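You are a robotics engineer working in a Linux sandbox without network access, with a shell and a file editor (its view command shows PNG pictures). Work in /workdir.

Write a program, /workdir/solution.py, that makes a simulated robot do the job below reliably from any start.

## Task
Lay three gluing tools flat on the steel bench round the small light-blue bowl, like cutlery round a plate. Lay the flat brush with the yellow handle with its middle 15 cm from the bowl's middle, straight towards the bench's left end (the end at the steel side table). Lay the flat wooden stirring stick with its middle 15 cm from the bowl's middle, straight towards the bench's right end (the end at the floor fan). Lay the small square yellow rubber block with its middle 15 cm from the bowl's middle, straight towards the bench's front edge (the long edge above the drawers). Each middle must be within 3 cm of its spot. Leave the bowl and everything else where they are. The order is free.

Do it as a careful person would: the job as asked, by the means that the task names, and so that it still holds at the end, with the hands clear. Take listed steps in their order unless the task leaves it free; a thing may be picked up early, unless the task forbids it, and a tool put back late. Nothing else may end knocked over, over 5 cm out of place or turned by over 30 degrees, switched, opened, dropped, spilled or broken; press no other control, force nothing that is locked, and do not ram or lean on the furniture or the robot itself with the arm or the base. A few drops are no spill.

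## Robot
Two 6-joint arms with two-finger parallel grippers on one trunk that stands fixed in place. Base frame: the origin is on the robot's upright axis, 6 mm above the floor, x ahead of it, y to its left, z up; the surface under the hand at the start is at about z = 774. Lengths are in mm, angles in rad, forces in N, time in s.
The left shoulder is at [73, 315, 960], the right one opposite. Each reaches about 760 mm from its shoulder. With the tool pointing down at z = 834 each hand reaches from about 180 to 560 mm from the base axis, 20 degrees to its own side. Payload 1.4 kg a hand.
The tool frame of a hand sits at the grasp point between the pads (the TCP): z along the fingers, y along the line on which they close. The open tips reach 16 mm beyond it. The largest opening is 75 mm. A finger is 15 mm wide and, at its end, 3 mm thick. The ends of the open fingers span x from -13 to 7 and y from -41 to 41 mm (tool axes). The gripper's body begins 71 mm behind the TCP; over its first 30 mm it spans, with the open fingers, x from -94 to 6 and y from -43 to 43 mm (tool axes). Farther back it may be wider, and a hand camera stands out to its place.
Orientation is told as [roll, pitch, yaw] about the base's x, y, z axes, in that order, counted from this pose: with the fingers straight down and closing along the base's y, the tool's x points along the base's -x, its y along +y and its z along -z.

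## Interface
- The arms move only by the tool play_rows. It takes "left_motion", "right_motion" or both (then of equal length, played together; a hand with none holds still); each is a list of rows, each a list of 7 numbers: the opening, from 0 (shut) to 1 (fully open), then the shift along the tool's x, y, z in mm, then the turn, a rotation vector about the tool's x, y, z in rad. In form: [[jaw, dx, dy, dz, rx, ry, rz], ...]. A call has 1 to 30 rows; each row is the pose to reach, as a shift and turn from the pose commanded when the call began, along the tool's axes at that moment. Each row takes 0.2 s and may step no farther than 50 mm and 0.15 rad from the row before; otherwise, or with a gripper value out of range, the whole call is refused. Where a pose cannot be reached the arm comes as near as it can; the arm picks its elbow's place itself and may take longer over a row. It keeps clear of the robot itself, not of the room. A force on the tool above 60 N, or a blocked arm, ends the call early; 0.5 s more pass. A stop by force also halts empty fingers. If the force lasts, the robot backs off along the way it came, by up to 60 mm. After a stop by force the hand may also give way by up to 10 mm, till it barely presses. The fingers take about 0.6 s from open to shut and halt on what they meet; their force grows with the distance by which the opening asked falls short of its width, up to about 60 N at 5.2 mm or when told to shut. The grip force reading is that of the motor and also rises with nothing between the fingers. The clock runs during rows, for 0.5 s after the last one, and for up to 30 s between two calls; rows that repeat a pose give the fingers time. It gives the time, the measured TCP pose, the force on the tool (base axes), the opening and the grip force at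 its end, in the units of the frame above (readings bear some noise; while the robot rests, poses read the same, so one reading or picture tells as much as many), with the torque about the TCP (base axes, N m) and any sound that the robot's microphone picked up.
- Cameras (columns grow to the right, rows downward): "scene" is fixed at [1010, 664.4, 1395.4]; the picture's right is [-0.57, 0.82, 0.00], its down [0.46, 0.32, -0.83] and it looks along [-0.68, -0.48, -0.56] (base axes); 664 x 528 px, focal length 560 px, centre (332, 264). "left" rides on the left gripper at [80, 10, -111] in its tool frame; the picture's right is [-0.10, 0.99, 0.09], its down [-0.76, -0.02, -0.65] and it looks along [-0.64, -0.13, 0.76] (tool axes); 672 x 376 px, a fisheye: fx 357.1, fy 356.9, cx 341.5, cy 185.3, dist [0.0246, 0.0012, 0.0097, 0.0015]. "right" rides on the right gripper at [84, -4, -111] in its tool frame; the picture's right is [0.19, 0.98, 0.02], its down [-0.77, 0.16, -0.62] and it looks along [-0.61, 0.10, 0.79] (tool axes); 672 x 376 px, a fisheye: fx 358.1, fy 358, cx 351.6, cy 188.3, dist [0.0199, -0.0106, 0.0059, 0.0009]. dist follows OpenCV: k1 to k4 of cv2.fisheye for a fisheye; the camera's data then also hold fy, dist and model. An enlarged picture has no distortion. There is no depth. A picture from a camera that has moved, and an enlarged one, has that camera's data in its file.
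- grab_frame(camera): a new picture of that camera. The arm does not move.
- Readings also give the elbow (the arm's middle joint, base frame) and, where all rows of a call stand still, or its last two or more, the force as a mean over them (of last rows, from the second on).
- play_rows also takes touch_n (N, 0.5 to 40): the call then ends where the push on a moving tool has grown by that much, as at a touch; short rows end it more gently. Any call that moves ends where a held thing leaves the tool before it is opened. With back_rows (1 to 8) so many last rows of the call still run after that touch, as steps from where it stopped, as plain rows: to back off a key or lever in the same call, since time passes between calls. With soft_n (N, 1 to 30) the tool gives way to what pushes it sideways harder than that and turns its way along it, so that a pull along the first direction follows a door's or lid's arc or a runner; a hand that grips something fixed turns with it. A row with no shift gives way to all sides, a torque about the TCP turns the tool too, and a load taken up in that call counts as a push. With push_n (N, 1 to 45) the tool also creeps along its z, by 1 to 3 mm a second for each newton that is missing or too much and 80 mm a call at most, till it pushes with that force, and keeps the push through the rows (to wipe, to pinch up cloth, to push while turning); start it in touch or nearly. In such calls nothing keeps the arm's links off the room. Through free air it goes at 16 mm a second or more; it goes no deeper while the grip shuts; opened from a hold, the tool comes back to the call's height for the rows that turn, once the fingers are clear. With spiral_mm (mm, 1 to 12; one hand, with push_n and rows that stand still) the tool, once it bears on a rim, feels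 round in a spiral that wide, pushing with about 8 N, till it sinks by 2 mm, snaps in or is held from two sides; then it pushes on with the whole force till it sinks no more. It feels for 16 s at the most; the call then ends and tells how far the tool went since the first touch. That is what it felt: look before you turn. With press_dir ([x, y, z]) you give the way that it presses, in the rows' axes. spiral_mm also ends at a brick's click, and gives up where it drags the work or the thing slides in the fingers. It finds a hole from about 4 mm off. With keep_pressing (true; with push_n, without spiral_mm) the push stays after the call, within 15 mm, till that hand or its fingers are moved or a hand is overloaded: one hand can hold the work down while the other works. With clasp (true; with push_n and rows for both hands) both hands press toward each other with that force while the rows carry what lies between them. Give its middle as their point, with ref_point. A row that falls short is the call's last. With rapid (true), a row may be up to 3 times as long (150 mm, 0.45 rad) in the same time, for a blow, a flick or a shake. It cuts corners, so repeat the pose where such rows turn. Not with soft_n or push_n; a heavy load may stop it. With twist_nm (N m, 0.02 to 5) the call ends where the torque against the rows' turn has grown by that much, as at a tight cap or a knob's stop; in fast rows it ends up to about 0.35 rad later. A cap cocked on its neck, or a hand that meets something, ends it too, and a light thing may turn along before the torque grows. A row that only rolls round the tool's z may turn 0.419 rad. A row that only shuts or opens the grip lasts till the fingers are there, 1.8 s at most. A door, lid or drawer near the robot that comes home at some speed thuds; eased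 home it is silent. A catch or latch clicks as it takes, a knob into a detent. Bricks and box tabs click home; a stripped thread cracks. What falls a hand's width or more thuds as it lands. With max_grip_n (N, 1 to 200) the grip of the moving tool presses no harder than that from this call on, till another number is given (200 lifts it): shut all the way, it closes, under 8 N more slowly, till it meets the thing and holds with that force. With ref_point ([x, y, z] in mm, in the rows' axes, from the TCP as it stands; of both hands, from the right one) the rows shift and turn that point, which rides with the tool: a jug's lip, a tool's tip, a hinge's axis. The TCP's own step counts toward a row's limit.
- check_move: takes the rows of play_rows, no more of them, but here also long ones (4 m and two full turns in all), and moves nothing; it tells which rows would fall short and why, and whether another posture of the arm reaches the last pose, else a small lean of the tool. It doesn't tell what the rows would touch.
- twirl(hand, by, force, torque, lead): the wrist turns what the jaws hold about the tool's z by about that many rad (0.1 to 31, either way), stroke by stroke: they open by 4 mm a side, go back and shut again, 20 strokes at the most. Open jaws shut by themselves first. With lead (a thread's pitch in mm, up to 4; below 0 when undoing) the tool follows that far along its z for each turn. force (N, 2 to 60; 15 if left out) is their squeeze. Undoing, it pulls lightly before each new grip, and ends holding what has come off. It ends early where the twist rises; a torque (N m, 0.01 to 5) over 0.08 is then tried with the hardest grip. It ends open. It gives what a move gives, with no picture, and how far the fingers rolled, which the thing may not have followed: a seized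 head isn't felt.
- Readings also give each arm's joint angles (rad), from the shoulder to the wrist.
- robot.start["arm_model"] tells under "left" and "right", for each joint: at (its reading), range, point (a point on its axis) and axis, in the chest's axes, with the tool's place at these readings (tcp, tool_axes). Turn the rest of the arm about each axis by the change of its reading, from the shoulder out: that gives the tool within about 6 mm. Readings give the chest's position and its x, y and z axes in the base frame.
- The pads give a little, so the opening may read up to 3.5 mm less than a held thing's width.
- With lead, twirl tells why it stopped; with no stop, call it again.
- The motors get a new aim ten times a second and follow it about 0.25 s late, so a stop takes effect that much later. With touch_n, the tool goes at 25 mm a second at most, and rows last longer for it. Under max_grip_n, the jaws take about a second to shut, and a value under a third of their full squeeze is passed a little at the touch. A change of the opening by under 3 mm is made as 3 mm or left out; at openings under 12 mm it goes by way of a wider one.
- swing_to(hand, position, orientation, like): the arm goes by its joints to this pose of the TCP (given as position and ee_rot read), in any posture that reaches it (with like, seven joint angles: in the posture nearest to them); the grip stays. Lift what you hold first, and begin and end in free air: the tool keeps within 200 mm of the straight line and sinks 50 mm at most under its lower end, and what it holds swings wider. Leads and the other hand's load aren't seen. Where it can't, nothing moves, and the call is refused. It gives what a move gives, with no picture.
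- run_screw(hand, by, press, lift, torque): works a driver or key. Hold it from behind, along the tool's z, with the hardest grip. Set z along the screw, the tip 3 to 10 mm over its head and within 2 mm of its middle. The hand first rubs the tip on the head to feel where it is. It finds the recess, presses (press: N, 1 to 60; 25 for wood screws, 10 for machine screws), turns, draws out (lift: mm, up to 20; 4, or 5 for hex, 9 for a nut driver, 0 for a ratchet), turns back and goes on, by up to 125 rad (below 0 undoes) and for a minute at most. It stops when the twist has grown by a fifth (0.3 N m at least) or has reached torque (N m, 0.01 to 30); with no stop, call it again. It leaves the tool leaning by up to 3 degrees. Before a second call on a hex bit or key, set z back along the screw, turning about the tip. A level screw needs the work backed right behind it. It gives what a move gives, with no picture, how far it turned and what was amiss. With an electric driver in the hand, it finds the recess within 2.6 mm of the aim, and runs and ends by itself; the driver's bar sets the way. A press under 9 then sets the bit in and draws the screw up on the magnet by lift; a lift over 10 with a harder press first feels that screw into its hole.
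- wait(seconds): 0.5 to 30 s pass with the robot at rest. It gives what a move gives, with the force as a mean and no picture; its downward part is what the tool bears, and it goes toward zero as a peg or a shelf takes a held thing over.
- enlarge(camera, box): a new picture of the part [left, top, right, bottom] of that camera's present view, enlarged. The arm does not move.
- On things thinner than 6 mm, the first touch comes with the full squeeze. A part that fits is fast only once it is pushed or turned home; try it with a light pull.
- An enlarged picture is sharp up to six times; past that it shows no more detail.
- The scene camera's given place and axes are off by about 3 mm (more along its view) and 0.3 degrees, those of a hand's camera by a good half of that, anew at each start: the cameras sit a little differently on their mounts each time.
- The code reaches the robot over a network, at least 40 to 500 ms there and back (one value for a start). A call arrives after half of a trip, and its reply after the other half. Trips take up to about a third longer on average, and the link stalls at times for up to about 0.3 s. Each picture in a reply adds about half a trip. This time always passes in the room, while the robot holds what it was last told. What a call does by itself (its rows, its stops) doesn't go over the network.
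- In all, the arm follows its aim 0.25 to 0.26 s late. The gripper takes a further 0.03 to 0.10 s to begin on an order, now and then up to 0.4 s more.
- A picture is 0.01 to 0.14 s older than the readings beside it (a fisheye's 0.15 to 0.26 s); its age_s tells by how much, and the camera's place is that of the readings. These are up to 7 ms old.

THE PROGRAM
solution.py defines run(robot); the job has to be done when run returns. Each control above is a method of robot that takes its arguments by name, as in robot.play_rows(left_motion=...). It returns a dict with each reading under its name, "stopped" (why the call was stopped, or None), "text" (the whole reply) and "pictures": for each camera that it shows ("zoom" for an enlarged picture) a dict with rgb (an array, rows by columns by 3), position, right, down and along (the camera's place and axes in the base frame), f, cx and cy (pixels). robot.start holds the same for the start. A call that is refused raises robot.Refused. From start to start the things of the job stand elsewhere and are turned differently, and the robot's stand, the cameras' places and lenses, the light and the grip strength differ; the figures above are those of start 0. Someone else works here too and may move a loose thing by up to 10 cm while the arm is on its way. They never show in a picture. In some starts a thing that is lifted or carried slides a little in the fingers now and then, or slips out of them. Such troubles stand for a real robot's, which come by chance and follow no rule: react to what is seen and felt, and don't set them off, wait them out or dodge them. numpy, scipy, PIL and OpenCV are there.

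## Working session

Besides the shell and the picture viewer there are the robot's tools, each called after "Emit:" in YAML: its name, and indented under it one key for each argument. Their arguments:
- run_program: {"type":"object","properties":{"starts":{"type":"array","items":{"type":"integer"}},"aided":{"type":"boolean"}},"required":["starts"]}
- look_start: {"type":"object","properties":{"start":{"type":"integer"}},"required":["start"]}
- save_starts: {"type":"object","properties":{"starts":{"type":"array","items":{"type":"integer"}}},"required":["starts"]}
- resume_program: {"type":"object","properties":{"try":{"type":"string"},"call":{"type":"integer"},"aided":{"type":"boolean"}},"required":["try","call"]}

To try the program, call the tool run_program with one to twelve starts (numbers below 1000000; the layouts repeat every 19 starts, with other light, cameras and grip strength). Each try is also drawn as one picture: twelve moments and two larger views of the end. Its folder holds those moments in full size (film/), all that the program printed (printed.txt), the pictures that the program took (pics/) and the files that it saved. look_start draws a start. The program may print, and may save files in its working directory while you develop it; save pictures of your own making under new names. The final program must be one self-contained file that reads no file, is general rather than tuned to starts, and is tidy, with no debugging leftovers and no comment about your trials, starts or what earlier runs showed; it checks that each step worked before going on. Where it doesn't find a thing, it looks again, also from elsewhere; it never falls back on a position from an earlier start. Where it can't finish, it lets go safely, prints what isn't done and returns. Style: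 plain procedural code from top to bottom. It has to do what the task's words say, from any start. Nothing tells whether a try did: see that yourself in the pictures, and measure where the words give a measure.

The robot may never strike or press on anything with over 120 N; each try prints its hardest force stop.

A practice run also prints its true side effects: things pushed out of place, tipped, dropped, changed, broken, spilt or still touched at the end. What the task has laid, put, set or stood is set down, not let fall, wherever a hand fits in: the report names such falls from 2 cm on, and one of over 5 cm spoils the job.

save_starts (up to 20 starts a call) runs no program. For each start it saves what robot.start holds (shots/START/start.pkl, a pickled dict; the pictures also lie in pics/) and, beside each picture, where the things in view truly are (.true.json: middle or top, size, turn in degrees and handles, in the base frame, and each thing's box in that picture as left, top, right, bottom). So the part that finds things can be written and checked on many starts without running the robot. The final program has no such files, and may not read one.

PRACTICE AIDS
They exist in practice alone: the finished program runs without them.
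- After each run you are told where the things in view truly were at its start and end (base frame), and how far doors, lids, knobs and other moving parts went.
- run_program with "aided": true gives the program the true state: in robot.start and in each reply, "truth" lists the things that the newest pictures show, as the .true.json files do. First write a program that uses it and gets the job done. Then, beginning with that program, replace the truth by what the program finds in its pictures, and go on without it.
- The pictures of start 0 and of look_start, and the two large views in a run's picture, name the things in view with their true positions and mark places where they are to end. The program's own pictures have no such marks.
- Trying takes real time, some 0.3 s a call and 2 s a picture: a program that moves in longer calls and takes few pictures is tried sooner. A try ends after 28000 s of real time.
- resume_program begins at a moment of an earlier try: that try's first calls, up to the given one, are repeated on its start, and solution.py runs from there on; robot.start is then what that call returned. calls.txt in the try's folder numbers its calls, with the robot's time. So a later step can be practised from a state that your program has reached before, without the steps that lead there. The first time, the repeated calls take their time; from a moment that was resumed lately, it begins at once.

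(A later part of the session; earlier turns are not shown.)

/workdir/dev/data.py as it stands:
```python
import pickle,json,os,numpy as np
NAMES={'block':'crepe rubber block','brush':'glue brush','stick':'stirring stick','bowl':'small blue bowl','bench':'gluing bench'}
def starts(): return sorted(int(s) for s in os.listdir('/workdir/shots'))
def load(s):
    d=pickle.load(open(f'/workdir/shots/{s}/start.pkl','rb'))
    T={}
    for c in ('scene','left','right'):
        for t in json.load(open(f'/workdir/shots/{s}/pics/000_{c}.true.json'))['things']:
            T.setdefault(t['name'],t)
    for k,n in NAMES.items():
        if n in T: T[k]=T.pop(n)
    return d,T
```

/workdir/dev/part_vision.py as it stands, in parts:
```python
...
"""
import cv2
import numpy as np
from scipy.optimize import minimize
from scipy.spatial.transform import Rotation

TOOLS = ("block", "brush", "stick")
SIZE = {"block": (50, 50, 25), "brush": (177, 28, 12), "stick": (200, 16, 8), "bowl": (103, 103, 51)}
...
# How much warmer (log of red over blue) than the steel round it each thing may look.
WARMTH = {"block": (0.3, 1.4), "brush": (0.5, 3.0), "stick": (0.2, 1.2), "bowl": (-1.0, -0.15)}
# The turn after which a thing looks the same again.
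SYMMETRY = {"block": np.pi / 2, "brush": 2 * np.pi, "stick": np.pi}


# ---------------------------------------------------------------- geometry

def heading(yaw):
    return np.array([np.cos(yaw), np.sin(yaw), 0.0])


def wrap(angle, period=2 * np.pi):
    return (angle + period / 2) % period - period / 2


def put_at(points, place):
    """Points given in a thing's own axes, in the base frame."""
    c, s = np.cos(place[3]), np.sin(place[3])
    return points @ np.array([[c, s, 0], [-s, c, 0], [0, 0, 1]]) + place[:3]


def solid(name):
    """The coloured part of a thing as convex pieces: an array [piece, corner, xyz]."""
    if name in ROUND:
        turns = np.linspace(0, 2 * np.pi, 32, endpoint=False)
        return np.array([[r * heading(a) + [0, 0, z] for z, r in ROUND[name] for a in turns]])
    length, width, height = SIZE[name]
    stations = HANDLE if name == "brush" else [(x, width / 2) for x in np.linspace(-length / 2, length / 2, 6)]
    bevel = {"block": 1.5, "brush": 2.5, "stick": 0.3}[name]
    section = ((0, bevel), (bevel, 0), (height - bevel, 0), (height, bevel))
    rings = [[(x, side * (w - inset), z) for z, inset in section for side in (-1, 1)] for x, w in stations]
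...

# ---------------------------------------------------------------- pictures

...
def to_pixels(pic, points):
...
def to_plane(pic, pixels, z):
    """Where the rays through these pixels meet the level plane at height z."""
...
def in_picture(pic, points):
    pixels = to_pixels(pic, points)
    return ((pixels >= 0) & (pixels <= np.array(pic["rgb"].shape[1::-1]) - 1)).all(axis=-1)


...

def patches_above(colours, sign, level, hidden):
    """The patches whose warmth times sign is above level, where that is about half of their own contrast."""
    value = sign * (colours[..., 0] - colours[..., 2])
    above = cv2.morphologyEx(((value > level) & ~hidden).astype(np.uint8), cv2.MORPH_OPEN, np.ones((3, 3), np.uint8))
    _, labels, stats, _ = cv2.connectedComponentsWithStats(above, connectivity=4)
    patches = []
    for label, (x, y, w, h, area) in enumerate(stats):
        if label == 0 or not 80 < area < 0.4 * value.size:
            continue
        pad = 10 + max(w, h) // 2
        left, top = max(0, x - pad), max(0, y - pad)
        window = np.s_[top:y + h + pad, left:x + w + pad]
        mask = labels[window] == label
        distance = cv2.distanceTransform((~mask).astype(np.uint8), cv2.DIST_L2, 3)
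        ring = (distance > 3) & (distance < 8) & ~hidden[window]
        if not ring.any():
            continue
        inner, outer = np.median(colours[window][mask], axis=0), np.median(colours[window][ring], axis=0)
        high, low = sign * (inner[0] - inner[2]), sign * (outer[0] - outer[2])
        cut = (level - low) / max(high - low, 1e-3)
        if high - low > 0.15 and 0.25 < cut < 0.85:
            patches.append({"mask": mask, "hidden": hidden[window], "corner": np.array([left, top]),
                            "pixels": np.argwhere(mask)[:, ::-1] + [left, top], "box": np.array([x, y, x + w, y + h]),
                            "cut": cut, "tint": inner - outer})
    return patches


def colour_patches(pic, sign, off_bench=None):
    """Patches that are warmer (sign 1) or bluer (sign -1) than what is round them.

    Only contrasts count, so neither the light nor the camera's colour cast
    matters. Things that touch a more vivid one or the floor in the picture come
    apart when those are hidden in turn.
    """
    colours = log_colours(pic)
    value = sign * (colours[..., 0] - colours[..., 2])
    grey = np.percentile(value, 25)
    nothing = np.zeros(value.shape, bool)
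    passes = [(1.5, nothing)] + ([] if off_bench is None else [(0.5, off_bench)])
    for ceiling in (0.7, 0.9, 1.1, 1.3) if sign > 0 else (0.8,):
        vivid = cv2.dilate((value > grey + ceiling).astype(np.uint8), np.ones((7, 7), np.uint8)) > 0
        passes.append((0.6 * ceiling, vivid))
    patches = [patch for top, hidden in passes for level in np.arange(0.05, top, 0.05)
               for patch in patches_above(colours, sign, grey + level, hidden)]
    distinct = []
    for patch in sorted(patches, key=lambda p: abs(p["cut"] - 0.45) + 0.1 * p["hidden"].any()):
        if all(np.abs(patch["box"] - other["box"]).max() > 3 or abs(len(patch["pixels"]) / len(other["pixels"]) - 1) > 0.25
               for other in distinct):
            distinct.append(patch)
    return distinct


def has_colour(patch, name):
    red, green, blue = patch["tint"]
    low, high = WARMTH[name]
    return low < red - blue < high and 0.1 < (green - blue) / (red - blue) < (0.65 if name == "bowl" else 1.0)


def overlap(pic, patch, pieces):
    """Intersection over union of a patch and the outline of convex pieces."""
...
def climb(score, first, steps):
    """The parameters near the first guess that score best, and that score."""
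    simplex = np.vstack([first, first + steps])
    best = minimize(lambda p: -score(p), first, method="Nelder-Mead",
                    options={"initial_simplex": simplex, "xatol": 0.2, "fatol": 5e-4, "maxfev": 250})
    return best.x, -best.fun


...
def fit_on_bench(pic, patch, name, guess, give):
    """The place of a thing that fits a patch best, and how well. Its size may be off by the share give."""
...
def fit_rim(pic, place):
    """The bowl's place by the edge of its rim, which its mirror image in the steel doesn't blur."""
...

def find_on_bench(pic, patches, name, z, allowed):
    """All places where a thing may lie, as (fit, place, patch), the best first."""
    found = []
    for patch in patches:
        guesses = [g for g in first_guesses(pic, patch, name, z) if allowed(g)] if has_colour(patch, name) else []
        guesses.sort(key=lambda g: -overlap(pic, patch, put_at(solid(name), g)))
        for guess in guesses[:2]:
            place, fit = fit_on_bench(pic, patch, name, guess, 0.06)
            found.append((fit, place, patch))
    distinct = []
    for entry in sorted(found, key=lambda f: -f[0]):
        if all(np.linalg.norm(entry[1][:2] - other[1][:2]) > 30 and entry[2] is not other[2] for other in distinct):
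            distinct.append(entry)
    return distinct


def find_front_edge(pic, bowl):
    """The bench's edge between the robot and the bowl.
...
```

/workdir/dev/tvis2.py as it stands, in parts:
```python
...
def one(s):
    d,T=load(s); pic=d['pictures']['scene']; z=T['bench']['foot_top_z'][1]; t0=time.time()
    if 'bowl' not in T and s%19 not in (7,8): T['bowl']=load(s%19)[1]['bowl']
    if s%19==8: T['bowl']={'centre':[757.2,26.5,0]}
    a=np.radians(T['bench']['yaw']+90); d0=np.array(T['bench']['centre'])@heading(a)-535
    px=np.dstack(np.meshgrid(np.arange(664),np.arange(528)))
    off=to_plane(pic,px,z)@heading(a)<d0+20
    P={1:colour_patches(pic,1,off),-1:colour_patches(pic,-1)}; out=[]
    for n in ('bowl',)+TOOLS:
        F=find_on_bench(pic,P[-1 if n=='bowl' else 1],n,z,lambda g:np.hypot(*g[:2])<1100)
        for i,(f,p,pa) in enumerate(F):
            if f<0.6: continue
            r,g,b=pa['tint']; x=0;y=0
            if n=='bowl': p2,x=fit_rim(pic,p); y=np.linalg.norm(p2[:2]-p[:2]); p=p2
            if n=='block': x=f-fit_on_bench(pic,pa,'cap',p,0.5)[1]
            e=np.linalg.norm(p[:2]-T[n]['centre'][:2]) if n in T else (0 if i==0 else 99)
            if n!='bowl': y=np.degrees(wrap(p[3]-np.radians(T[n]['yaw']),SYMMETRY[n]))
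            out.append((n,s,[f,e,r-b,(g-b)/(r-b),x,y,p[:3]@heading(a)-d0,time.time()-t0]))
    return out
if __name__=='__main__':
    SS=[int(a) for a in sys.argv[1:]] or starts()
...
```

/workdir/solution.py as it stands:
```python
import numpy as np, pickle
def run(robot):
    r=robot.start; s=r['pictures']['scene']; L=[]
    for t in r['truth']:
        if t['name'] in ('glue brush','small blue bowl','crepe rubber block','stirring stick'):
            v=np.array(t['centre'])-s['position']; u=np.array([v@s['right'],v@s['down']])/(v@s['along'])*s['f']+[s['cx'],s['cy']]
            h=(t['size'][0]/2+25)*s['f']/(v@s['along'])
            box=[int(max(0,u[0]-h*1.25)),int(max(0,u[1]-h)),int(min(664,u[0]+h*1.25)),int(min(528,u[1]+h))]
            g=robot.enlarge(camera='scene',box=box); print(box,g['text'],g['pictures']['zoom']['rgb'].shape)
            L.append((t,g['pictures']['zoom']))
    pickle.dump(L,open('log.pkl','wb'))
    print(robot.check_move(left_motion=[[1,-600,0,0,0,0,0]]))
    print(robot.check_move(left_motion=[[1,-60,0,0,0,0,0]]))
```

```bash
cd /workdir/dev; cat > dbg.py <<'E'
from data import *
from part_vision import *
import sys
ims=[]
for arg in sys.argv[1:]:
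    s,n=arg.split(':'); d,T=load(int(s)); pic=d['pictures']['scene']; z=T['bench']['foot_top_z'][1]
    a=np.radians(T['bench']['yaw']+90); d0=np.array(T['bench']['centre'])@heading(a)-535
    off=to_plane(pic,np.dstack(np.meshgrid(np.arange(664),np.arange(528))),z)@heading(a)<d0+20
    F=find_on_bench(pic,colour_patches(pic,1,off),n,z,lambda g:np.hypot(*g[:2])<1100)
    for f,p,pa in F[:2]:
        im=pic['rgb'][...,::-1].copy(); m=np.zeros(im.shape[:2],'u1'); m[pa['pixels'][:,1],pa['pixels'][:,0]]=1
        im[(cv2.dilate(m,np.ones((3,3),'u1'))-m)>0]=(0,255,0)
        im=cv2.resize(cv2.getRectSubPix(im,(150,150),tuple(map(float,to_pixels(pic,p[:3])))),None,fx=1.6,fy=1.6); cv2.putText(im,arg+' %.2f %.2f'%(f,pa['cut']),(3,15),0,.5,(0,0,255),1); ims.append(im)
cv2.imwrite('m1.png',np.hstack(ims))
E
python3 dbg.py 7:stick 53:stick 5002:brush
```

```text
(no output)
```

View /workdir/dev/m1.png

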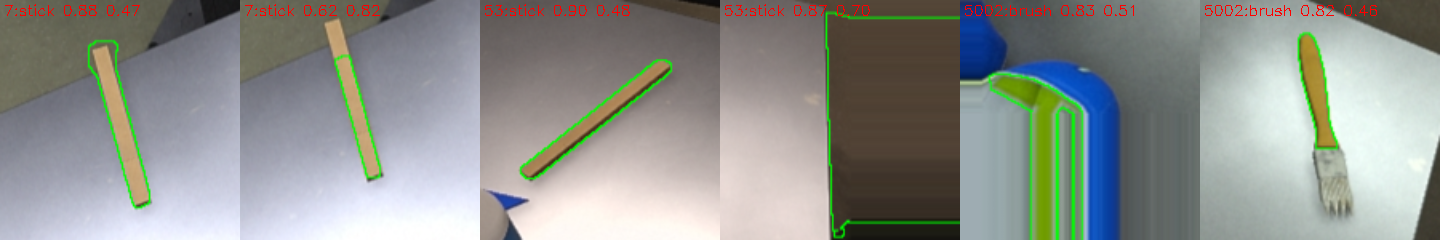

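```bash
cd /workdir/dev; python3 - <<'E'
from data import *
from part_vision import *
from scipy.optimize import least_squares
obs=[(0,(1,1,1),(500,255)),(0,(1,1,0),(498,281)),(0,(-1,1,1),(544,199)),(0,(1,-1,1),(168,143)),(0,(1,-1,0),(171,163)),(12,(1,-1,1),(54,200)),(12,(1,-1,0),(62,229)),(12,(1,1,1),(543,195)),(12,(1,1,0),(538,224)),(12,(-1,1,1),(513,132)),(1,(1,-1,1),(126,247)),(1,(1,-1,0),(134,277)),(1,(-1,-1,1),(100,189))]
P={s:load(s)[0]['pictures']['scene'] for s in (0,1,12)}
f=lambda q:np.concatenate([to_pixels(P[s],np.array([q[0] if c[0]>0 else q[1],q[2]*c[1],q[3+c[2]]]))-u for s,c,u in obs])
r=least_squares(f,[140,-60,380,870,919]); print(r.x,np.abs(r.fun).max())
s=open('part_vision.py').read()
s=s.replace('''SYMMETRY = {"block": np.pi / 2, "brush": 2 * np.pi, "stick": np.pi}
''','''SYMMETRY = {"block": np.pi / 2, "brush": 2 * np.pi, "stick": np.pi}

# Where each tool goes, seen from the bowl and counted from the way to the bench's back.
BEARING = {"block": np.pi, "brush": np.pi / 2, "stick": -np.pi / 2}
SPACING = 150
GOOD_MISS = 14  # a tool that lies farther from its spot is laid again
ALLOWED_MISS = 25
MAX_TRIES = 7  # for each tool
BENCH_HEIGHT = 780  # a first guess; touch tells the real height

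# Where the fingers may take each tool, along its length from its middle, the best first.
GRIPS = {"block": (0,), "brush": (-45, -58, -66), "stick": (-45, -30, -60, -70)}
OPENING = {"block": 75, "brush": 56, "stick": 48}
FULL_OPENING = 75
GRIP_FORCE = 40
TOUCH_FORCE = 6
TRAVEL_HEIGHT = 100  # of the empty fingertips over the bench
SIGHT_HEIGHT = 42

# The robot: its arms' upright axes, their links, and the beam that they stand on.
ARM_BASE = {"left": np.array([60.0, 300.0, 960.0]), "right": np.array([60.0, -300.0, 960.0])}
SHOULDER_OFFSET, UPPER_ARM, FOREARM, WRIST_LINK = 20, 264, 252, 74
BEAM_PLACE, BEAM_SIZE = np.array([30, 0, 869, 0]), (200, 740, 50)
# Points of a hand, in its tool axes.
WRIST, FINGERTIPS, CAMERA = np.array([-44, 0, -166]), np.array([0, 0, 16]), np.array([86, 0, -110])
DOWN = np.diag([-1.0, 1.0, -1.0])
UP = np.array([0.0, 0.0, 1.0])
''')
s=s.replace('def patches_above(colours, sign, level, hidden):','def patches_above(colours, sign, grey, level, hidden):')
s=s.replace('if high - low > 0.15 and 0.25 < cut < 0.85:','if high - low > 0.15 and 0.25 < cut < 0.85 and -0.4 < low - grey < 0.45:')
s=s.replace('patches_above(colours, sign, grey + level, hidden)','patches_above(colours, sign, grey, grey + level, hidden)')
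s=s.replace('''def find_on_bench(pic, patches, name, z, allowed):''','''def find_on_bench(pic, patches, name, z, allowed, give=0.06):''')
s=s.replace('''            place, fit = fit_on_bench(pic, patch, name, guess, 0.06)
            found.append((fit, place, patch))''','''            place, fit = fit_on_bench(pic, patch, name, guess, give)
            found.append((fit - 0.5 * (~in_picture(pic, put_at(solid(name), place))).mean(), place, patch))''')
open('part_vision.py','w').write(s)
E
cat > part_look.py <<'E'


# ---------------------------------------------------------------- looking

def picture(job, camera):
    return job["robot"].grab_frame(camera=camera)["pictures"][camera]


def depth_on_bench(job, points):
    """How far behind the bench's front edge points lie."""
    return points[..., :3] @ heading(job["back"]) - job["edge"]


def may_lie_at(job, place):
    return np.hypot(*place[:2]) < 1100 and (job["edge"] is None or -25 < depth_on_bench(job, place) < 520)


def patches_for(job, pic, name):
    """The picture's patches of the right kind for this thing, worked out once for each picture."""
    sign = -1 if name == "bowl" else 1
    if ("patches", sign) not in pic:
        off_bench = None
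        if sign > 0 and job["edge"] is not None:
            pixels = np.dstack(np.meshgrid(*map(np.arange, pic["rgb"].shape[1::-1])))
            off_bench = depth_on_bench(job, to_plane(pic, pixels, job["z"])) < (30 if "dist" in pic else 10)
        pic["patches", sign] = colour_patches(pic, sign, off_bench)
    return pic["patches", sign]


def best_match(job, pic, name, allowed, give):
    """The place of the thing in a close picture, or None."""
    for fit, place, patch in find_on_bench(pic, patches_for(job, pic, name), name, job["z"], allowed, give):
        print("   match", name, round(fit, 3), place.round(2), patch["tint"].round(2), name == "block" and round(fit_on_bench(pic, patch, "cap", place, 0.5)[1], 3))  # DEBUG
        if name == "block" and (fit < 0.8 or fit < fit_on_bench(pic, patch, "cap", place, 0.5)[1] + 0.02):
            continue
        if fit > 0.72:
            return place
    return None


def look_closer(job, scene, name, place):
    """Check a find in an enlarged picture. Gives the thing's place, or None if it is something else."""
    outline = to_pixels(scene, put_at(solid(name), place)).reshape(-1, 2)
    frame = np.array(scene["rgb"].shape[1::-1])
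    size = frame * np.clip((1.5 * np.ptp(outline, axis=0) / frame).max(), 0.2, 0.6)
    corner = np.clip((outline.min(axis=0) + outline.max(axis=0) - size) / 2, 0, frame - size)
    zoom = job["robot"].enlarge(camera="scene", box=[int(v) for v in (*corner, *(corner + size))])["pictures"]["zoom"]
    zoom = {**zoom, "rgb": cv2.resize(zoom["rgb"], None, fx=0.5, fy=0.5, interpolation=cv2.INTER_AREA),
            **{key: zoom[key] / 2 for key in ("f", "fy", "cx", "cy") if key in zoom}}
    return best_match(job, zoom, name, lambda guess: np.linalg.norm(guess[:2] - place[:2]) < 80, 0.06)


def find_bowl(job, pic, give):
    found = find_on_bench(pic, patches_for(job, pic, "bowl"), "bowl", job["z"], lambda g: may_lie_at(job, g), give)
    rims = [(fit, *fit_rim(pic, place)) for fit, place, _ in found[:3] if fit > 0.7]
    fit, place, contrast = max(rims, key=lambda rim: rim[0] + rim[2], default=(0, None, 0))
    print("   bowl", fit, place, contrast)  # DEBUG
    return place if fit + contrast > 1.45 else None


def find_in_scene(job, scene, name):
    if name == "bowl":
        return find_bowl(job, scene, 0.06)
    found = find_on_bench(scene, patches_for(job, scene, name), name, job["z"], lambda g: may_lie_at(job, g))
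    for fit, place, _ in found[:3]:
        known = job["places"].get(name)
        if fit > 0.8 and known is not None and np.linalg.norm(place[:2] - known[:2]) < 10:
            return place
        place = look_closer(job, scene, name, place) if fit > 0.55 else None
        if place is not None:
            return place
    return None


def survey(job, camera, names):
    """Look for these things with one camera and note where they are. Gives those it didn't see."""
    pic = picture(job, camera)
    missing = []
    for name in names:
        if camera == "scene":
            place = find_in_scene(job, pic, name)
        elif name == "bowl":
            place = find_bowl(job, pic, 0.15)
        else:
            place = best_match(job, pic, name, lambda g: may_lie_at(job, g), 0.15)
        if place is None:
            missing.append(name)
            continue
        job["places"][name] = place
        job["seen_by"][name] = camera
        if name == "bowl" and job["edge"] is None:
            back, edge, length = find_front_edge(pic, place)
            print("   edge", np.degrees(back), edge, length)  # DEBUG
            if length > 150:
                job["back"], job["edge"] = back, edge
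            else:
                missing.append(name)
    return missing


def locate_things(job):
    """Find the bowl and the tools, if need be with the arms elsewhere or with their cameras. Gives those not found."""
    if job["touches"]:
        job["z"] = float(np.median(job["touches"]))
    missing = survey(job, "scene", ("bowl",) + TOOLS)
    if missing:
        for hand in ARM_BASE:
            park(job, hand)
        missing = survey(job, "scene", missing)
    for outward in (0.0, -0.7, 0.5, 1.0):
        for hand in ARM_BASE:
            if missing:
                move(job, hand, *rest_pose(job, hand, outward))
                missing = survey(job, "scene", missing)
            if missing:
                missing = survey(job, hand, missing)
                if outward < 0:
                    move(job, hand, *rest_pose(job, hand, 0.0))
    return missing


def sight(job, hand, name, expected, grip, height_doubt):
    """The place of a tool just in front of the fingers as this arm reads it, or None if it isn't there.

    The hand's camera sits where it should towards the fingers, but both are a
    little off towards the bench, so the bench's height and slope are fitted too.
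    """
    job["robot"].wait(seconds=0.5)
    pic = picture(job, hand)
    pieces = solid(name) - [grip, 0, 0]
    anchor = np.r_[put_at(np.array([grip, 0, 0]), expected), expected[3]]
    doubt = np.array([25, 25, height_doubt, 0.25, 0.09])

    def posed(p):
        sloped = pieces @ Rotation.from_rotvec([0, p[4], 0]).as_matrix()
        return put_at(sloped, np.r_[put_at(p[:3], anchor), anchor[3] + p[3]])

    best, best_fit = None, 0.7
    for patch in patches_for(job, pic, name):
        if not has_colour(patch, name) or len(patch["pixels"]) < 1000:
            continue

        def score(p):
            return overlap(pic, patch, posed(p)) - 0.015 * np.sum((p / doubt) ** 2)

        p = max((np.array([dx, dy, 0, 0, 0.0]) for dx in (-25, 0, 25) for dy in range(-36, 37, 9)), key=score)
        if score(p) > 0.3:
            p, _ = climb(score, p, np.diag([10, 4, 0.6 * height_doubt, 0.1, 0.05]))
            p, fit = climb(score, p, -np.diag([5, 2, 0.3 * height_doubt, 0.04, 0.03]))
            print("   sight", name, round(fit, 3), p.round(2), patch["tint"].round(2))  # DEBUG
            if fit > best_fit:
                best, best_fit = p, fit
    if best is None:
        return None
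    yaw = anchor[3] + best[3]
    return np.r_[(put_at(best[:3], anchor) - grip * heading(yaw))[:2], expected[2], yaw]
E
cat > part_plan.py <<'E'


# ---------------------------------------------------------------- planning

def spot(job, name):
    return job["places"]["bowl"][:3] + SPACING * heading(job["back"] + BEARING[name])


def miss(job, name):
    return np.linalg.norm((job["places"][name][:3] - spot(job, name))[:2])


def hand_axes(yaw, lean):
    """Tool axes with the fingers closing level and across yaw, their tips leaning out along it."""
    return Rotation.from_euler("xyz", [0, -lean, yaw]).as_matrix() @ DOWN


def grip_pose(plan, place, height=0.0, back_off=0.0):
    """Fingertips and tool axes for a tool at this place, raised by height and drawn back by back_off."""
    yaw = place[3] + plan["turn"]
    tips = place[:3] + plan["grip"] * heading(place[3]) + height * UP - back_off * heading(yaw)
    return tips, hand_axes(yaw, plan["lean"])


def approach_pose(plan, place):
    return grip_pose(plan, place, TRAVEL_HEIGHT, 30)


def rest_pose(job, hand, outward):
    """A pose near the arm's base and well over the bench, swung out to the arm's own side."""
    yaw = outward if hand == "left" else -outward
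    return np.r_[(ARM_BASE[hand] + 260 * heading(yaw))[:2], job["z"] + 185], hand_axes(yaw, 0.1)


def posture(hand, tips, axes):
    """The arm's joints from shoulder to fingertips and the reach it has to spare; None if it can't get there."""
    wrist = tips + axes @ (WRIST - FINGERTIPS)
    azimuth = np.arctan2(*(wrist - ARM_BASE[hand])[1::-1])
    out = heading(azimuth)
    shoulder = ARM_BASE[hand] + SHOULDER_OFFSET * out
    link_pitch = np.arctan2(axes[2, 2], axes[:, 2] @ out)
    joint = wrist - WRIST_LINK * (np.cos(link_pitch) * out + np.sin(link_pitch) * UP)
    span = np.linalg.norm(joint - shoulder)
    spare = UPPER_ARM + FOREARM - span
    if spare < 2 or (joint - shoulder) @ out < 110 or -axes[:, 0] @ out < -0.15:
        return None
    upper_pitch = np.arcsin((joint - shoulder)[2] / span) + np.arccos((UPPER_ARM ** 2 + span ** 2 - FOREARM ** 2) / (2 * UPPER_ARM * span))
    elbow = shoulder + UPPER_ARM * (np.cos(upper_pitch) * out + np.sin(upper_pitch) * UP)
    if np.arcsin((joint - elbow)[2] / FOREARM) - link_pitch > 1.72:
        return None
    return np.array([shoulder, elbow, joint, wrist, tips]), spare


def along_path(points, count):
    """Evenly spread points on each leg of a path."""
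    return np.concatenate([np.linspace(a, b, count) for a, b in zip(points, points[1:])])


def arm_points(hand, tips, axes):
    found = posture(hand, tips, axes)
    joints = [ARM_BASE[hand], tips + axes @ WRIST, tips] if found is None else found[0]
    return along_path([*joints, tips + axes @ (CAMERA - FINGERTIPS)], 6)


def hand_points(tips, axes, opening):
    """Points on the wedge-shaped fingers and on the camera's underside."""
    fingers = [(x, side * (opening / 2 + thick), -up) for up in (0, 12, 25, 50) for side in (-1, 1)
               for x in (-13 - 0.8 * up, -3 - 0.4 * up, 7) for thick in (0, 3 + 0.25 * up)]
    camera = [CAMERA - FINGERTIPS + (x, y, 0) for x in (-15, 15) for y in (-25, 0, 25)]
    return tips + np.array(fingers + camera) @ axes.T


def footprint(name, place):
    half = np.array(SIZE[name]) / 2
    return put_at(along_path([half * (x, y, 0) for x, y in ((1, 1), (1, -1), (-1, -1), (-1, 1), (1, 1))], 12), place)


def box_distance(points, place, size):
    local = put_at(points - place[:3], np.array([0, 0, -size[2] / 2, -place[3]]))
    return np.linalg.norm(np.maximum(np.abs(local) - np.array(size) / 2, 0), axis=-1).min()


def clearance(job, points, name):
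    """The least distance from these points to the known things other than the named one."""
    offsets = points - job["places"]["bowl"][:3]
    to_bowl = np.hypot(np.maximum(np.hypot(offsets[:, 0], offsets[:, 1]) - SIZE["bowl"][0] / 2, 0),
                       np.maximum(offsets[:, 2] - SIZE["bowl"][2], 0)).min()
    others = [other for other in TOOLS if other != name and other in job["places"]]
    return min([to_bowl] + [box_distance(points, job["places"][other], SIZE[other]) for other in others])


def pose_cost(job, plan, place):
    """What speaks against holding the tool at this place in the planned way; infinite if it can't be done."""
    tips, axes = grip_pose(plan, place)
    poses = [(tips, axes), grip_pose(plan, place, SIGHT_HEIGHT), approach_pose(plan, place)]
    postures = [posture(plan["hand"], *pose) for pose in poses]
    if any(found is None for found in postures):
        return np.inf
    spare = min(found[1] for found in postures)
    room = clearance(job, hand_points(tips, axes, OPENING[plan["name"]]), plan["name"])
    to_beam = box_distance(np.array([t + a @ (CAMERA - FINGERTIPS) for t, a in poses]), BEAM_PLACE, BEAM_SIZE)
    if room < 1 or to_beam < 25:
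        return np.inf
    twist = wrap(place[3] + plan["turn"] - np.arctan2(*(tips - ARM_BASE[plan["hand"]])[1::-1]))
    return (0.06 * max(0, 25 - spare) ** 2 + 0.1 * max(0, 22 - room) ** 2 + 0.5 * max(0, 55 - to_beam) + 6 * twist ** 2
            + 0.6 * max(0, 35 - depth_on_bench(job, tips)))


def lean_cost(lean):
    """A slight lean keeps the wrist off what stands behind; a strong one brings the camera near the bench."""
    degrees = np.degrees(lean)
    return 0.3 * abs(degrees - 18) + 0.12 * max(0, degrees - 33) ** 2


def ways_to_move(job, name, start, target):
    """Plans for taking a tool from the place start to the point target, the best first."""
    plans = []
    turns = np.arange(4) * np.pi / 2 if name == "block" else (0, np.pi)
    leans = np.radians([0, 9, 18, 24, 30, 34, 38, 41, 44, 47])
    for hand, turn, (rank, grip), lean in product(ARM_BASE, turns, enumerate(GRIPS[name]), leans):
        plan = {"name": name, "hand": hand, "turn": turn, "lean": lean, "grip": -grip if name == "stick" and turn else grip}
        cost = pose_cost(job, plan, start) + lean_cost(lean) + 2.5 * rank ** 1.5
        if cost == np.inf:
            continue
        inward = -heading(np.arctan2(*(target - ARM_BASE[hand])[1::-1]))
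        ends = []
        for skew, short in product((0, -0.2, 0.2, -0.5, 0.5, -0.8, 0.8), (0, 5, 10)):
            end = np.r_[target + short * inward, job["back"] + skew - turn]
            end_cost = pose_cost(job, plan, end) + 25 * abs(skew) + 1.5 * short
            if end_cost < np.inf and clearance(job, footprint(name, end), name) > 12:
                ends.append({**plan, "end": end, "cost": cost + end_cost})
        plans += sorted(ends, key=lambda p: p["cost"])[:1]
    return sorted(plans, key=lambda p: p["cost"])


def ways_to_set_aside(job, name):
    """Plans for putting a tool down on the way: where the other hand can take it, or off another tool's spot."""
    plans = []
    for depth, side in product((130, 200), range(-400, 401, 100)):
        target = spot(job, name) + side * heading(job["back"] + np.pi / 2)
        target += (depth - depth_on_bench(job, target)) * heading(job["back"])
        sides = [(place[:3] - target) @ heading(job["back"] + np.pi / 2) for place in job["places"].values()]
        if not min(sides) < 0 < max(sides) or any(np.linalg.norm(target - spot(job, other)) < 90 for other in TOOLS):
            continue
        for plan in ways_to_move(job, name, job["places"][name], target)[:1]:
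            alone = {**job, "places": {"bowl": job["places"]["bowl"]}}
            onward = ways_to_move(alone, name, plan["end"], spot(job, name))
            if onward and np.linalg.norm(target - job["places"][name][:3]) > 60:
                plans.append({**plan, "cost": plan["cost"] + onward[0]["cost"]})
    return sorted(plans, key=lambda p: p["cost"])


def in_reach(job, plan):
    """Whether the robot itself finds the plan's poses in reach and clear of its body."""
    start, end = job["places"][plan["name"]], plan["end"]
    poses = [approach_pose(plan, start), grip_pose(plan, start, 5), grip_pose(plan, start, SIGHT_HEIGHT),
             grip_pose(plan, end, SIGHT_HEIGHT), grip_pose(plan, end, 5), approach_pose(plan, end)]
    rows = [row_to(job, plan["hand"], *pose, OPENING[plan["name"]]) for pose in poses]
    reply = job["robot"].check_move(**{plan["hand"] + "_motion": rows})
    print("   check", {k: (np.round(v, 2) if not isinstance(v, str) else v) for k, v in plan.items()}, reply["text"])  # DEBUG
    return "fall short" not in reply["text"]


def next_plan(job, names):
    """The best way to get on with one of these tools, with the idle arm out of its way; None if there is none."""
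    plans = [plan for name in names for plan in ways_to_move(job, name, job["places"][name], spot(job, name))[:5]]
    plans.sort(key=lambda plan: plan["cost"] + 25 * TOOLS.index(plan["name"]) + 10 * job["tries"][plan["name"]])
    for plan in plans or [plan for name in names for plan in ways_to_set_aside(job, name)[:3]]:
        make_room(job, plan)
        if in_reach(job, plan):
            return plan
    return None


def carry_route(job, plan, start, end):
    """Places for the tool on its way, and how high to carry it to clear the other things.

    It goes along the bench on the side of the front edge, since the tall things stand at the back.
    """
    end = np.r_[end[:3], start[3] + wrap(end[3] - start[3])]
    deeper = (end - start)[:3] @ heading(job["back"])
    via = end - np.r_[0.7 * deeper * heading(job["back"]), 0] if deeper > 0 else start + np.r_[0.7 * deeper * heading(job["back"]), 0]
    direct = plan["name"] == "block" or abs(deeper) < 30 or posture(plan["hand"], *grip_pose(plan, via, SIGHT_HEIGHT)) is None
    route = [start, end] if direct else [start, via, end]
    swept = np.concatenate([np.r_[footprint(plan["name"], place), hand_points(*grip_pose(plan, place), SIZE[plan["name"]][1])]
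                            for place in along_path(route, 25)])
    height = next((h for h in (35, 48) if clearance(job, swept + h * UP, plan["name"]) > 20), 80)
    return route[1:], height
E
cat > part_act.py <<'E'


# ---------------------------------------------------------------- moving

def hand_pose(job, hand):
    """Fingertips and tool axes of a hand as last read."""
    axes = Rotation.from_euler("xyz", job["reading"][hand + "_ee_rot"]).as_matrix() @ DOWN
    return np.array(job["reading"][hand + "_position"]) + axes @ FINGERTIPS, axes


def row_to(job, hand, tips, axes, opening):
    now_tips, now_axes = hand_pose(job, hand)
    shift = now_axes.T @ (tips - axes @ FINGERTIPS - now_tips) + FINGERTIPS
    turn = Rotation.from_matrix(now_axes.T @ axes).as_rotvec()
    return [float(v) for v in (opening / FULL_OPENING, *shift, *turn)]


def play(job, hand, rows, **options):
    """Play rows with one hand. Gives why the robot stopped early, or None."""
    job["reading"] = job["robot"].play_rows(**{hand + "_motion": rows}, **options)
    r = job["reading"]; print("      ", r["time"], hand, hand_pose(job, hand)[0].round(1), r[hand + "_ee_rot"], r[hand + "_ft_force"], r[hand + "_finger_gap"], (r["stopped"] or "")[:90], [l for l in r["text"].split("\n") if not l.startswith(("left_", "right_", "chest", "time", "stopped", "left joints", "right joints"))])  # DEBUG
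    return job["reading"]["stopped"]


def move(job, hand, tips, axes, speed=170, **options):
    """Take the fingertips straight to a pose, at up to speed mm a second. Gives why the robot stopped early, or None."""
    now_tips, now_axes = hand_pose(job, hand)
    turn = Rotation.from_matrix(now_axes.T @ axes).as_rotvec()
    count = int(np.clip(np.ceil(1.25 * max(np.linalg.norm(tips - now_tips) / (0.2 * speed), np.linalg.norm(turn) / 0.13)), 2, 30))
    even = np.arange(1, count + 1) / count
    eased = even - 0.25 * np.sin(2 * np.pi * even) / (2 * np.pi)
    rows = [row_to(job, hand, now_tips + share * (tips - now_tips), now_axes @ Rotation.from_rotvec(share * turn).as_matrix(),
                   job["opening"][hand]) for share in eased]
    return play(job, hand, rows, **options)


def set_opening(job, hand, opening):
    job["opening"][hand] = opening
    play(job, hand, [[opening / FULL_OPENING, 0, 0, 0, 0, 0, 0]] * 3, max_grip_n=GRIP_FORCE)


def feel_towards(job, hand, tips, axes):
    """Go slowly towards a pose; True if the hand met something on the way.

    The joints' friction can feel like a touch, so one counts only when a second push gets no farther.
    """
    for push in range(6):
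        before = hand_pose(job, hand)[0]
        if not move(job, hand, tips, axes, speed=25, touch_n=TOUCH_FORCE):
            return False
        if push and np.linalg.norm(tips - before) - np.linalg.norm(tips - hand_pose(job, hand)[0]) < 1.5:
            break
    return True


def touch_down(job, plan, place):
    """Lower the fingertips onto the bench for a tool at this place. Gives the height they stop at, or None."""
    if not feel_towards(job, plan["hand"], *grip_pose(plan, place, -28)):
        return None
    return hand_pose(job, plan["hand"])[0][2]


def withdraw(job, hand):
    """Raise the hand clear of everything on the bench."""
    tips, axes = hand_pose(job, hand)
    if tips[2] < job["z"] + SIGHT_HEIGHT - 10:
        move(job, hand, np.r_[tips[:2], job["z"] + SIGHT_HEIGHT + 5], axes, speed=70)
    if tips[2] < job["z"] + TRAVEL_HEIGHT - 10:
        move(job, hand, np.r_[tips[:2] + 30 * axes[:2, 0], job["z"] + TRAVEL_HEIGHT], axes)


def hides(job, points):
    """How much an arm through these points hides the things and their spots from the scene camera."""
    targets = [put_at(np.array([share * SIZE[name][0], 0, 0]), place) for name, place in job["places"].items() for share in (-0.5, 0, 0.5)]
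    if job["edge"] is not None:
        targets += [spot(job, name) + share * SIZE[name][0] * heading(job["back"]) for name in TOOLS for share in (-0.5, 0, 0.5)]
    eye = job["robot"].start["pictures"]["scene"]["position"]
    return sum(max(0, 110 - cdist(np.linspace(eye, target, 50), points).min()) for target in targets)


def park(job, hand, keep_off=None):
    """Rest a hand where it hides least, away from the other arm or from the points keep_off."""
    if keep_off is None:
        other = OTHER_HAND[hand]
        keep_off = arm_points(other, *hand_pose(job, other))

    def cost(pose):
        points = arm_points(hand, *pose)
        return (hides(job, points) + 20 * max(0, ARM_GAP - cdist(points, keep_off).min())
                + 0.02 * np.linalg.norm(pose[0] - hand_pose(job, hand)[0]))

    withdraw(job, hand)
    move(job, hand, *min((rest_pose(job, hand, outward) for outward in (-0.7, -0.35, 0.0, 0.35, 0.7, 1.05)), key=cost))


def make_room(job, plan):
    """Move the idle arm away if the working one would come near it."""
    hand, idle = plan["hand"], OTHER_HAND[plan["hand"]]
    ends = (job["places"][plan["name"]], plan["end"])
    poses = [approach_pose(plan, place) for place in ends] + [grip_pose(plan, place) for place in ends]
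    poses.append(((hand_pose(job, hand)[0] + poses[0][0]) / 2, poses[0][1]))
    working = np.concatenate([arm_points(hand, *pose) for pose in poses])
    if cdist(arm_points(idle, *hand_pose(job, idle)), working).min() < ARM_GAP:
        park(job, idle, np.r_[working, arm_points(hand, *hand_pose(job, hand))])


# ---------------------------------------------------------------- the job

def holds(job, plan):
    low, high = HELD_GAP[plan["name"]]
    return low < job["reading"][plan["hand"] + "_finger_gap"] < high


def aim_error(job, plan, place):
    """How far the fingers are from the planned grip: along the hand, across it, and in yaw."""
    tips, axes = hand_pose(job, plan["hand"])
    yaw = np.arctan2(-axes[0, 1], axes[1, 1])
    offset = grip_pose(plan, place)[0] - tips
    error = np.abs([offset @ heading(yaw), offset @ heading(yaw + np.pi / 2), wrap(place[3] + plan["turn"] - yaw)])
    print("   aim", error.round(2))  # DEBUG
    return error


def line_up(job, plan, place):
    """Bring the open fingers over the tool by the hand's camera. Gives its place as this arm reads it, or None."""
    hand = plan["hand"]
    for _ in range(4):
        place = sight(job, hand, plan["name"], place, plan["grip"], 10)
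        if place is None or (aim_error(job, plan, place) < [8, 4, 0.06]).all():
            break
        if move(job, hand, *grip_pose(plan, place, SIGHT_HEIGHT), speed=50):
            return None
    return place


def pick(job, plan):
    """Take the tool. Gives its place as this arm reads it, or None if that failed."""
    hand, name = plan["hand"], plan["name"]
    place = job["places"][name]
    job["opening"][hand] = OPENING[name]
    if move(job, hand, *approach_pose(plan, place)) or feel_towards(job, hand, *grip_pose(plan, place, SIGHT_HEIGHT)):
        print(f"Something is in the way to the {name}.")
        return None
    for _ in range(3):
        place = line_up(job, plan, place)
        if place is None:
            print(f"The {name} is not where it was seen.")
            return None
        height = touch_down(job, plan, place)
        if height is None or height > job["z"] + 25:
            print(f"The fingers didn't meet the bench beside the {name}.")
            return None
        place = sight(job, hand, name, np.r_[place[:2], height, place[3]], plan["grip"], 4)
        if place is None:
            break
        if (aim_error(job, plan, place) < [13, 10, 0.2]).all():
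            set_opening(job, hand, 0)
            if not holds(job, plan):
                break
            job["touches"].append(height)
            return place
        move(job, hand, hand_pose(job, hand)[0] + (SIGHT_HEIGHT + 8) * UP, hand_pose(job, hand)[1], speed=70)
        move(job, hand, *grip_pose(plan, place, SIGHT_HEIGHT), speed=50)
    print(f"The {name} didn't come between the fingers.")
    return None


def lay(job, plan, taken):
    """Carry the held tool from the place where it was taken and set it down. True if it stayed in the fingers."""
    hand, name = plan["hand"], plan["name"]
    start = job["places"][name]
    shift = np.r_[(taken - start)[:3], 0]  # from the scene camera's view to this arm's readings
    plan = {**plan, "grip": (hand_pose(job, hand)[0] - taken[:3]) @ heading(taken[3])}
    route, height = carry_route(job, plan, start, plan["end"])
    tips, axes = hand_pose(job, hand)
    poses = [(tips + (height + 5) * UP, axes)] + [grip_pose(plan, place + shift, height) for place in route]
    end = route[-1] + shift
    for pose in poses + [grip_pose(plan, end, 20)]:
        if move(job, hand, *pose, speed=90) or not holds(job, plan):
            return False
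    return touch_down(job, plan, end) is not None and holds(job, plan)


def let_go(job, plan):
    """Open the hand, after setting down whatever it still holds, and rest it."""
    hand = plan["hand"]
    if job["opening"][hand] == 0:
        tips, axes = hand_pose(job, hand)
        if job["reading"][hand + "_finger_gap"] > 3 and tips[2] > job["z"] + 15:
            feel_towards(job, hand, np.r_[tips[:2], job["z"] - 20], axes)
        set_opening(job, hand, OPENING[plan["name"]])
    park(job, hand)


def left_to_do(job, missing):
    """The tools that are in view, worth another try, and not yet set down on their spots."""
    names = []
    for name in TOOLS:
        if name in missing or job["tries"][name] >= MAX_TRIES:
            continue
        limit = GOOD_MISS if job["laid"][name] < 2 else ALLOWED_MISS
        if not job["laid"][name] or miss(job, name) > limit:
            names.append(name)
    return names


def run(robot):
    job = {"robot": robot, "reading": robot.start, "opening": dict.fromkeys(ARM_BASE, FULL_OPENING),
           "z": BENCH_HEIGHT, "touches": [], "back": None, "edge": None, "places": {}, "seen_by": {},
           "tries": dict.fromkeys(TOOLS, 0), "laid": dict.fromkeys(TOOLS, 0)}
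    missing = locate_things(job)
    while "bowl" not in missing:
        print("STATE", job["z"], {n: p.round(2).tolist() for n, p in job["places"].items()}, {n: round(miss(job, n), 1) for n in TOOLS if n in job["places"]}, missing)  # DEBUG
        plan = next_plan(job, left_to_do(job, missing))
        if plan is None:
            break
        name = plan["name"]
        job["tries"][name] += 1
        taken = pick(job, plan)
        if taken is not None:
            if lay(job, plan, taken):
                job["laid"][name] += 1
            else:
                job["laid"][name] = 0
                print(f"The {name} didn't get to its spot in the fingers.")
        let_go(job, plan)
        missing = locate_things(job)
    for name in TOOLS:
        if "bowl" in missing or name in missing:
            print(f"Not done: the {name}; I can't find {'the bowl' if 'bowl' in missing else 'it'}.")
        else:
            verdict = "Done" if miss(job, name) <= ALLOWED_MISS else "Not done"
            print(f"{verdict}: the {name} lies {miss(job, name):.0f} mm from its spot.")
E
python3 - <<'E'
s=open('part_vision.py').read()
s=s.replace('import cv2\n','from itertools import product\n\nimport cv2\n').replace('from scipy.spatial.transform','from scipy.spatial.distance import cdist\nfrom scipy.spatial.transform')
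s=s.replace('FULL_OPENING = 75\n','HELD_GAP = {"block": (38, 58), "brush": (13, 28), "stick": (10.5, 20)}\nFULL_OPENING = 75\n')
s=s.replace('SHOULDER_OFFSET,','OTHER_HAND = {"left": "right", "right": "left"}\nARM_GAP = 220  # to keep between the arms\' middle lines\nSHOULDER_OFFSET,',1)
s=s.replace('"bowl": (-1.0, -0.15)','"bowl": (-0.75, -0.2)').replace('"block": (0.3, 1.4), "brush": (0.5, 3.0), "stick": (0.2, 1.2)','"block": (0.22, 1.3), "brush": (0.4, 2.6), "stick": (0.17, 0.9)')
s=s.replace('''    return low < red - blue < high and 0.1 < (green - blue) / (red - blue) < (0.65 if name == "bowl" else 1.0)''','''    least, most = (0.1, 0.6) if name == "bowl" else (0.42, 1.1)
    return low < red - blue < high and least < (green - blue) / (red - blue) < most''')
open('part_vision.py','w').write(s)
E
cat > build.sh <<'E'
#!/bin/bash
cd /workdir/dev
if [ "$1" = final ]; then cat part_vision.py part_look.py part_plan.py part_act.py | grep -v '# DEBUG' > ../solution.py
else cat part_vision.py part_look.py part_plan.py part_act.py | sed -E '/# DEBUG/s/print\(/dbg(/' > ../solution.py
cat >> ../solution.py <<'F'


def dbg(*a):
    print(*a, file=open("debug.txt", "a"))
F
fi
cp ../solution.py sol.py; python3 -c "import sol"
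E
chmod +x build.sh; ./build.sh
```

```text
[161.61632078 -77.43271316 431.60942499 797.28070772 859.025131  ] 4.588475594653119
```

```bash
cd /workdir/dev; sed -i 's/np.array(\[30, 0, 869, 0\]), (200, 740, 50)/np.array([42, 0, 797, 0]), (240, 864, 63)/' part_vision.py; ./build.sh; cat > tplan.py <<'E'
from data import *
from sol import *
import time
def truthjob(s):
    d,T=load(s); z=T['bench']['foot_top_z'][1]; a=np.radians(T['bench']['yaw']+90)
    job={'z':z,'back':a,'edge':np.array(T['bench']['centre'])@heading(a)-535,'places':{n:np.r_[T[n]['centre'][:2],z,np.radians(T[n]['yaw'])] for n in TOOLS}}
    job['places']['bowl']=find_bowl(job,d['pictures']['scene'],.06)
    return job
if __name__=='__main__':
  for s in range(19):
    job=truthjob(s); todo=list(TOOLS); out=[]; t0=time.time()
    while todo:
        P=[p for n in todo for p in ways_to_move(job,n,job['places'][n],spot(job,n))[:1]]
        if not P: out.append('NONE %s'%todo); break
        p=min(P,key=lambda p:p['cost']+25*TOOLS.index(p['name'])); n=p['name']
        route,h=carry_route(job,p,job['places'][n],p['end'])
        job['places'][n]=p['end']; todo.remove(n)
        out.append('%s %s g%3d l%2d sk%3d sh%2d c%3d h%d/%d'%(n,p['hand'][0],p['grip'],round(np.degrees(p['lean'])),np.degrees(wrap(p['end'][3]+p['turn']-job['back'])),round(miss(job,n)),p['cost'],h,len(route)))
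    print('%2d'%s,' | '.join(out),'%.1f'%(time.time()-t0))
E
python3 tplan.py
```

```text
 0 block l g  0 l18 sk  0 sh 0 c  4 h35/1 | brush l g-45 l18 sk  0 sh 0 c  0 h35/2 | stick r g-45 l18 sk  0 sh 0 c  2 h35/2 1.4
 1 block r g  0 l34 sk  0 sh 0 c  9 h35/1 | brush l g-45 l18 sk  0 sh 0 c  0 h35/2 | stick r g-45 l18 sk  0 sh 0 c  0 h35/2 1.5
 2 block l g  0 l18 sk  0 sh 0 c  8 h35/1 | brush l g-45 l 0 sk  0 sh 0 c 15 h35/2 | stick r g-45 l24 sk  0 sh 0 c  6 h35/2 0.6
 3 block l g  0 l18 sk  0 sh 0 c  4 h35/1 | brush l g-45 l18 sk  0 sh 0 c  0 h35/1 | stick r g-45 l24 sk  0 sh 0 c 11 h35/2 1.9
 4 block l g  0 l18 sk  0 sh 0 c  7 h35/1 | brush l g-45 l18 sk  0 sh 0 c  3 h35/2 | stick r g-45 l18 sk  0 sh 0 c  3 h35/2 1.5
 5 block r g  0 l18 sk  0 sh 0 c  6 h35/1 | brush l g-45 l18 sk  0 sh 0 c  1 h35/2 | stick r g-45 l18 sk  0 sh 0 c  1 h35/2 1.4
 6 block r g  0 l18 sk  0 sh 0 c  1 h35/1 | brush r g-45 l24 sk  0 sh 0 c  6 h35/2 | stick r g-45 l18 sk  0 sh 0 c  0 h35/2 1.3
 7 block l g  0 l18 sk  0 sh 0 c  9 h35/1 | brush l g-45 l18 sk  0 sh 0 c  0 h35/2 | stick l g-45 l41 sk  0 sh 0 c 25 h35/2 1.0
 8 block l g  0 l34 sk  0 sh 0 c  6 h35/1 | brush l g-66 l44 sk  0 sh 0 c 31 h35/2 | stick r g-60 l41 sk 11 sh 0 c 29 h35/2 0.7
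 9 block l g  0 l18 sk  0 sh 0 c  2 h35/1 | brush l g-45 l18 sk  0 sh 0 c  0 h35/2 | stick l g-45 l24 sk  0 sh 0 c  3 h35/2 1.3
10 block l g  0 l18 sk  0 sh 0 c  4 h35/1 | brush l g-45 l18 sk  0 sh 0 c  0 h35/1 | stick r g-45 l18 sk  0 sh 0 c  4 h35/2 1.4
11 block l g  0 l18 sk  0 sh 0 c 11 h35/1 | brush l g-45 l18 sk  0 sh 0 c  1 h35/2 | stick r g-45 l24 sk  0 sh 0 c  3 h35/2 1.4
12 block l g  0 l18 sk  0 sh 0 c  1 h35/1 | brush l g-45 l24 sk  0 sh 0 c  2 h35/2 | stick r g-45 l18 sk  0 sh 0 c  2 h35/2 1.5
13 block r g  0 l18 sk  0 sh 0 c  3 h35/1 | brush l g-45 l18 sk  0 sh 0 c  5 h35/2 | stick r g-45 l18 sk  0 sh 0 c  0 h35/2 1.6
14 block l g  0 l38 sk-11 sh 0 c 20 h35/1 | brush l g-66 l44 sk  0 sh 0 c 31 h35/2 | stick r g-45 l38 sk  0 sh 0 c 10 h35/2 0.8
15 block l g  0 l 0 sk  0 sh 0 c  8 h35/1 | brush l g-45 l18 sk  0 sh 0 c  1 h35/1 | stick r g-30 l18 sk  0 sh 0 c  3 h35/2 1.0
16 block l g  0 l18 sk  0 sh 0 c  3 h35/1 | brush l g-45 l18 sk  0 sh 0 c  1 h35/2 | stick r g-45 l18 sk  0 sh 0 c  2 h35/2 1.7
17 block r g  0 l18 sk  0 sh 0 c  5 h35/1 | brush l g-45 l18 sk  0 sh 0 c  0 h35/2 | stick r g-45 l18 sk  0 sh 0 c  3 h35/2 1.8
18 block l g  0 l18 sk  0 sh 0 c  4 h35/1 | brush l g-45 l18 sk  0 sh 0 c  1 h35/2 | stick r g-45 l18 sk  0 sh 0 c  3 h35/2 1.9
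```

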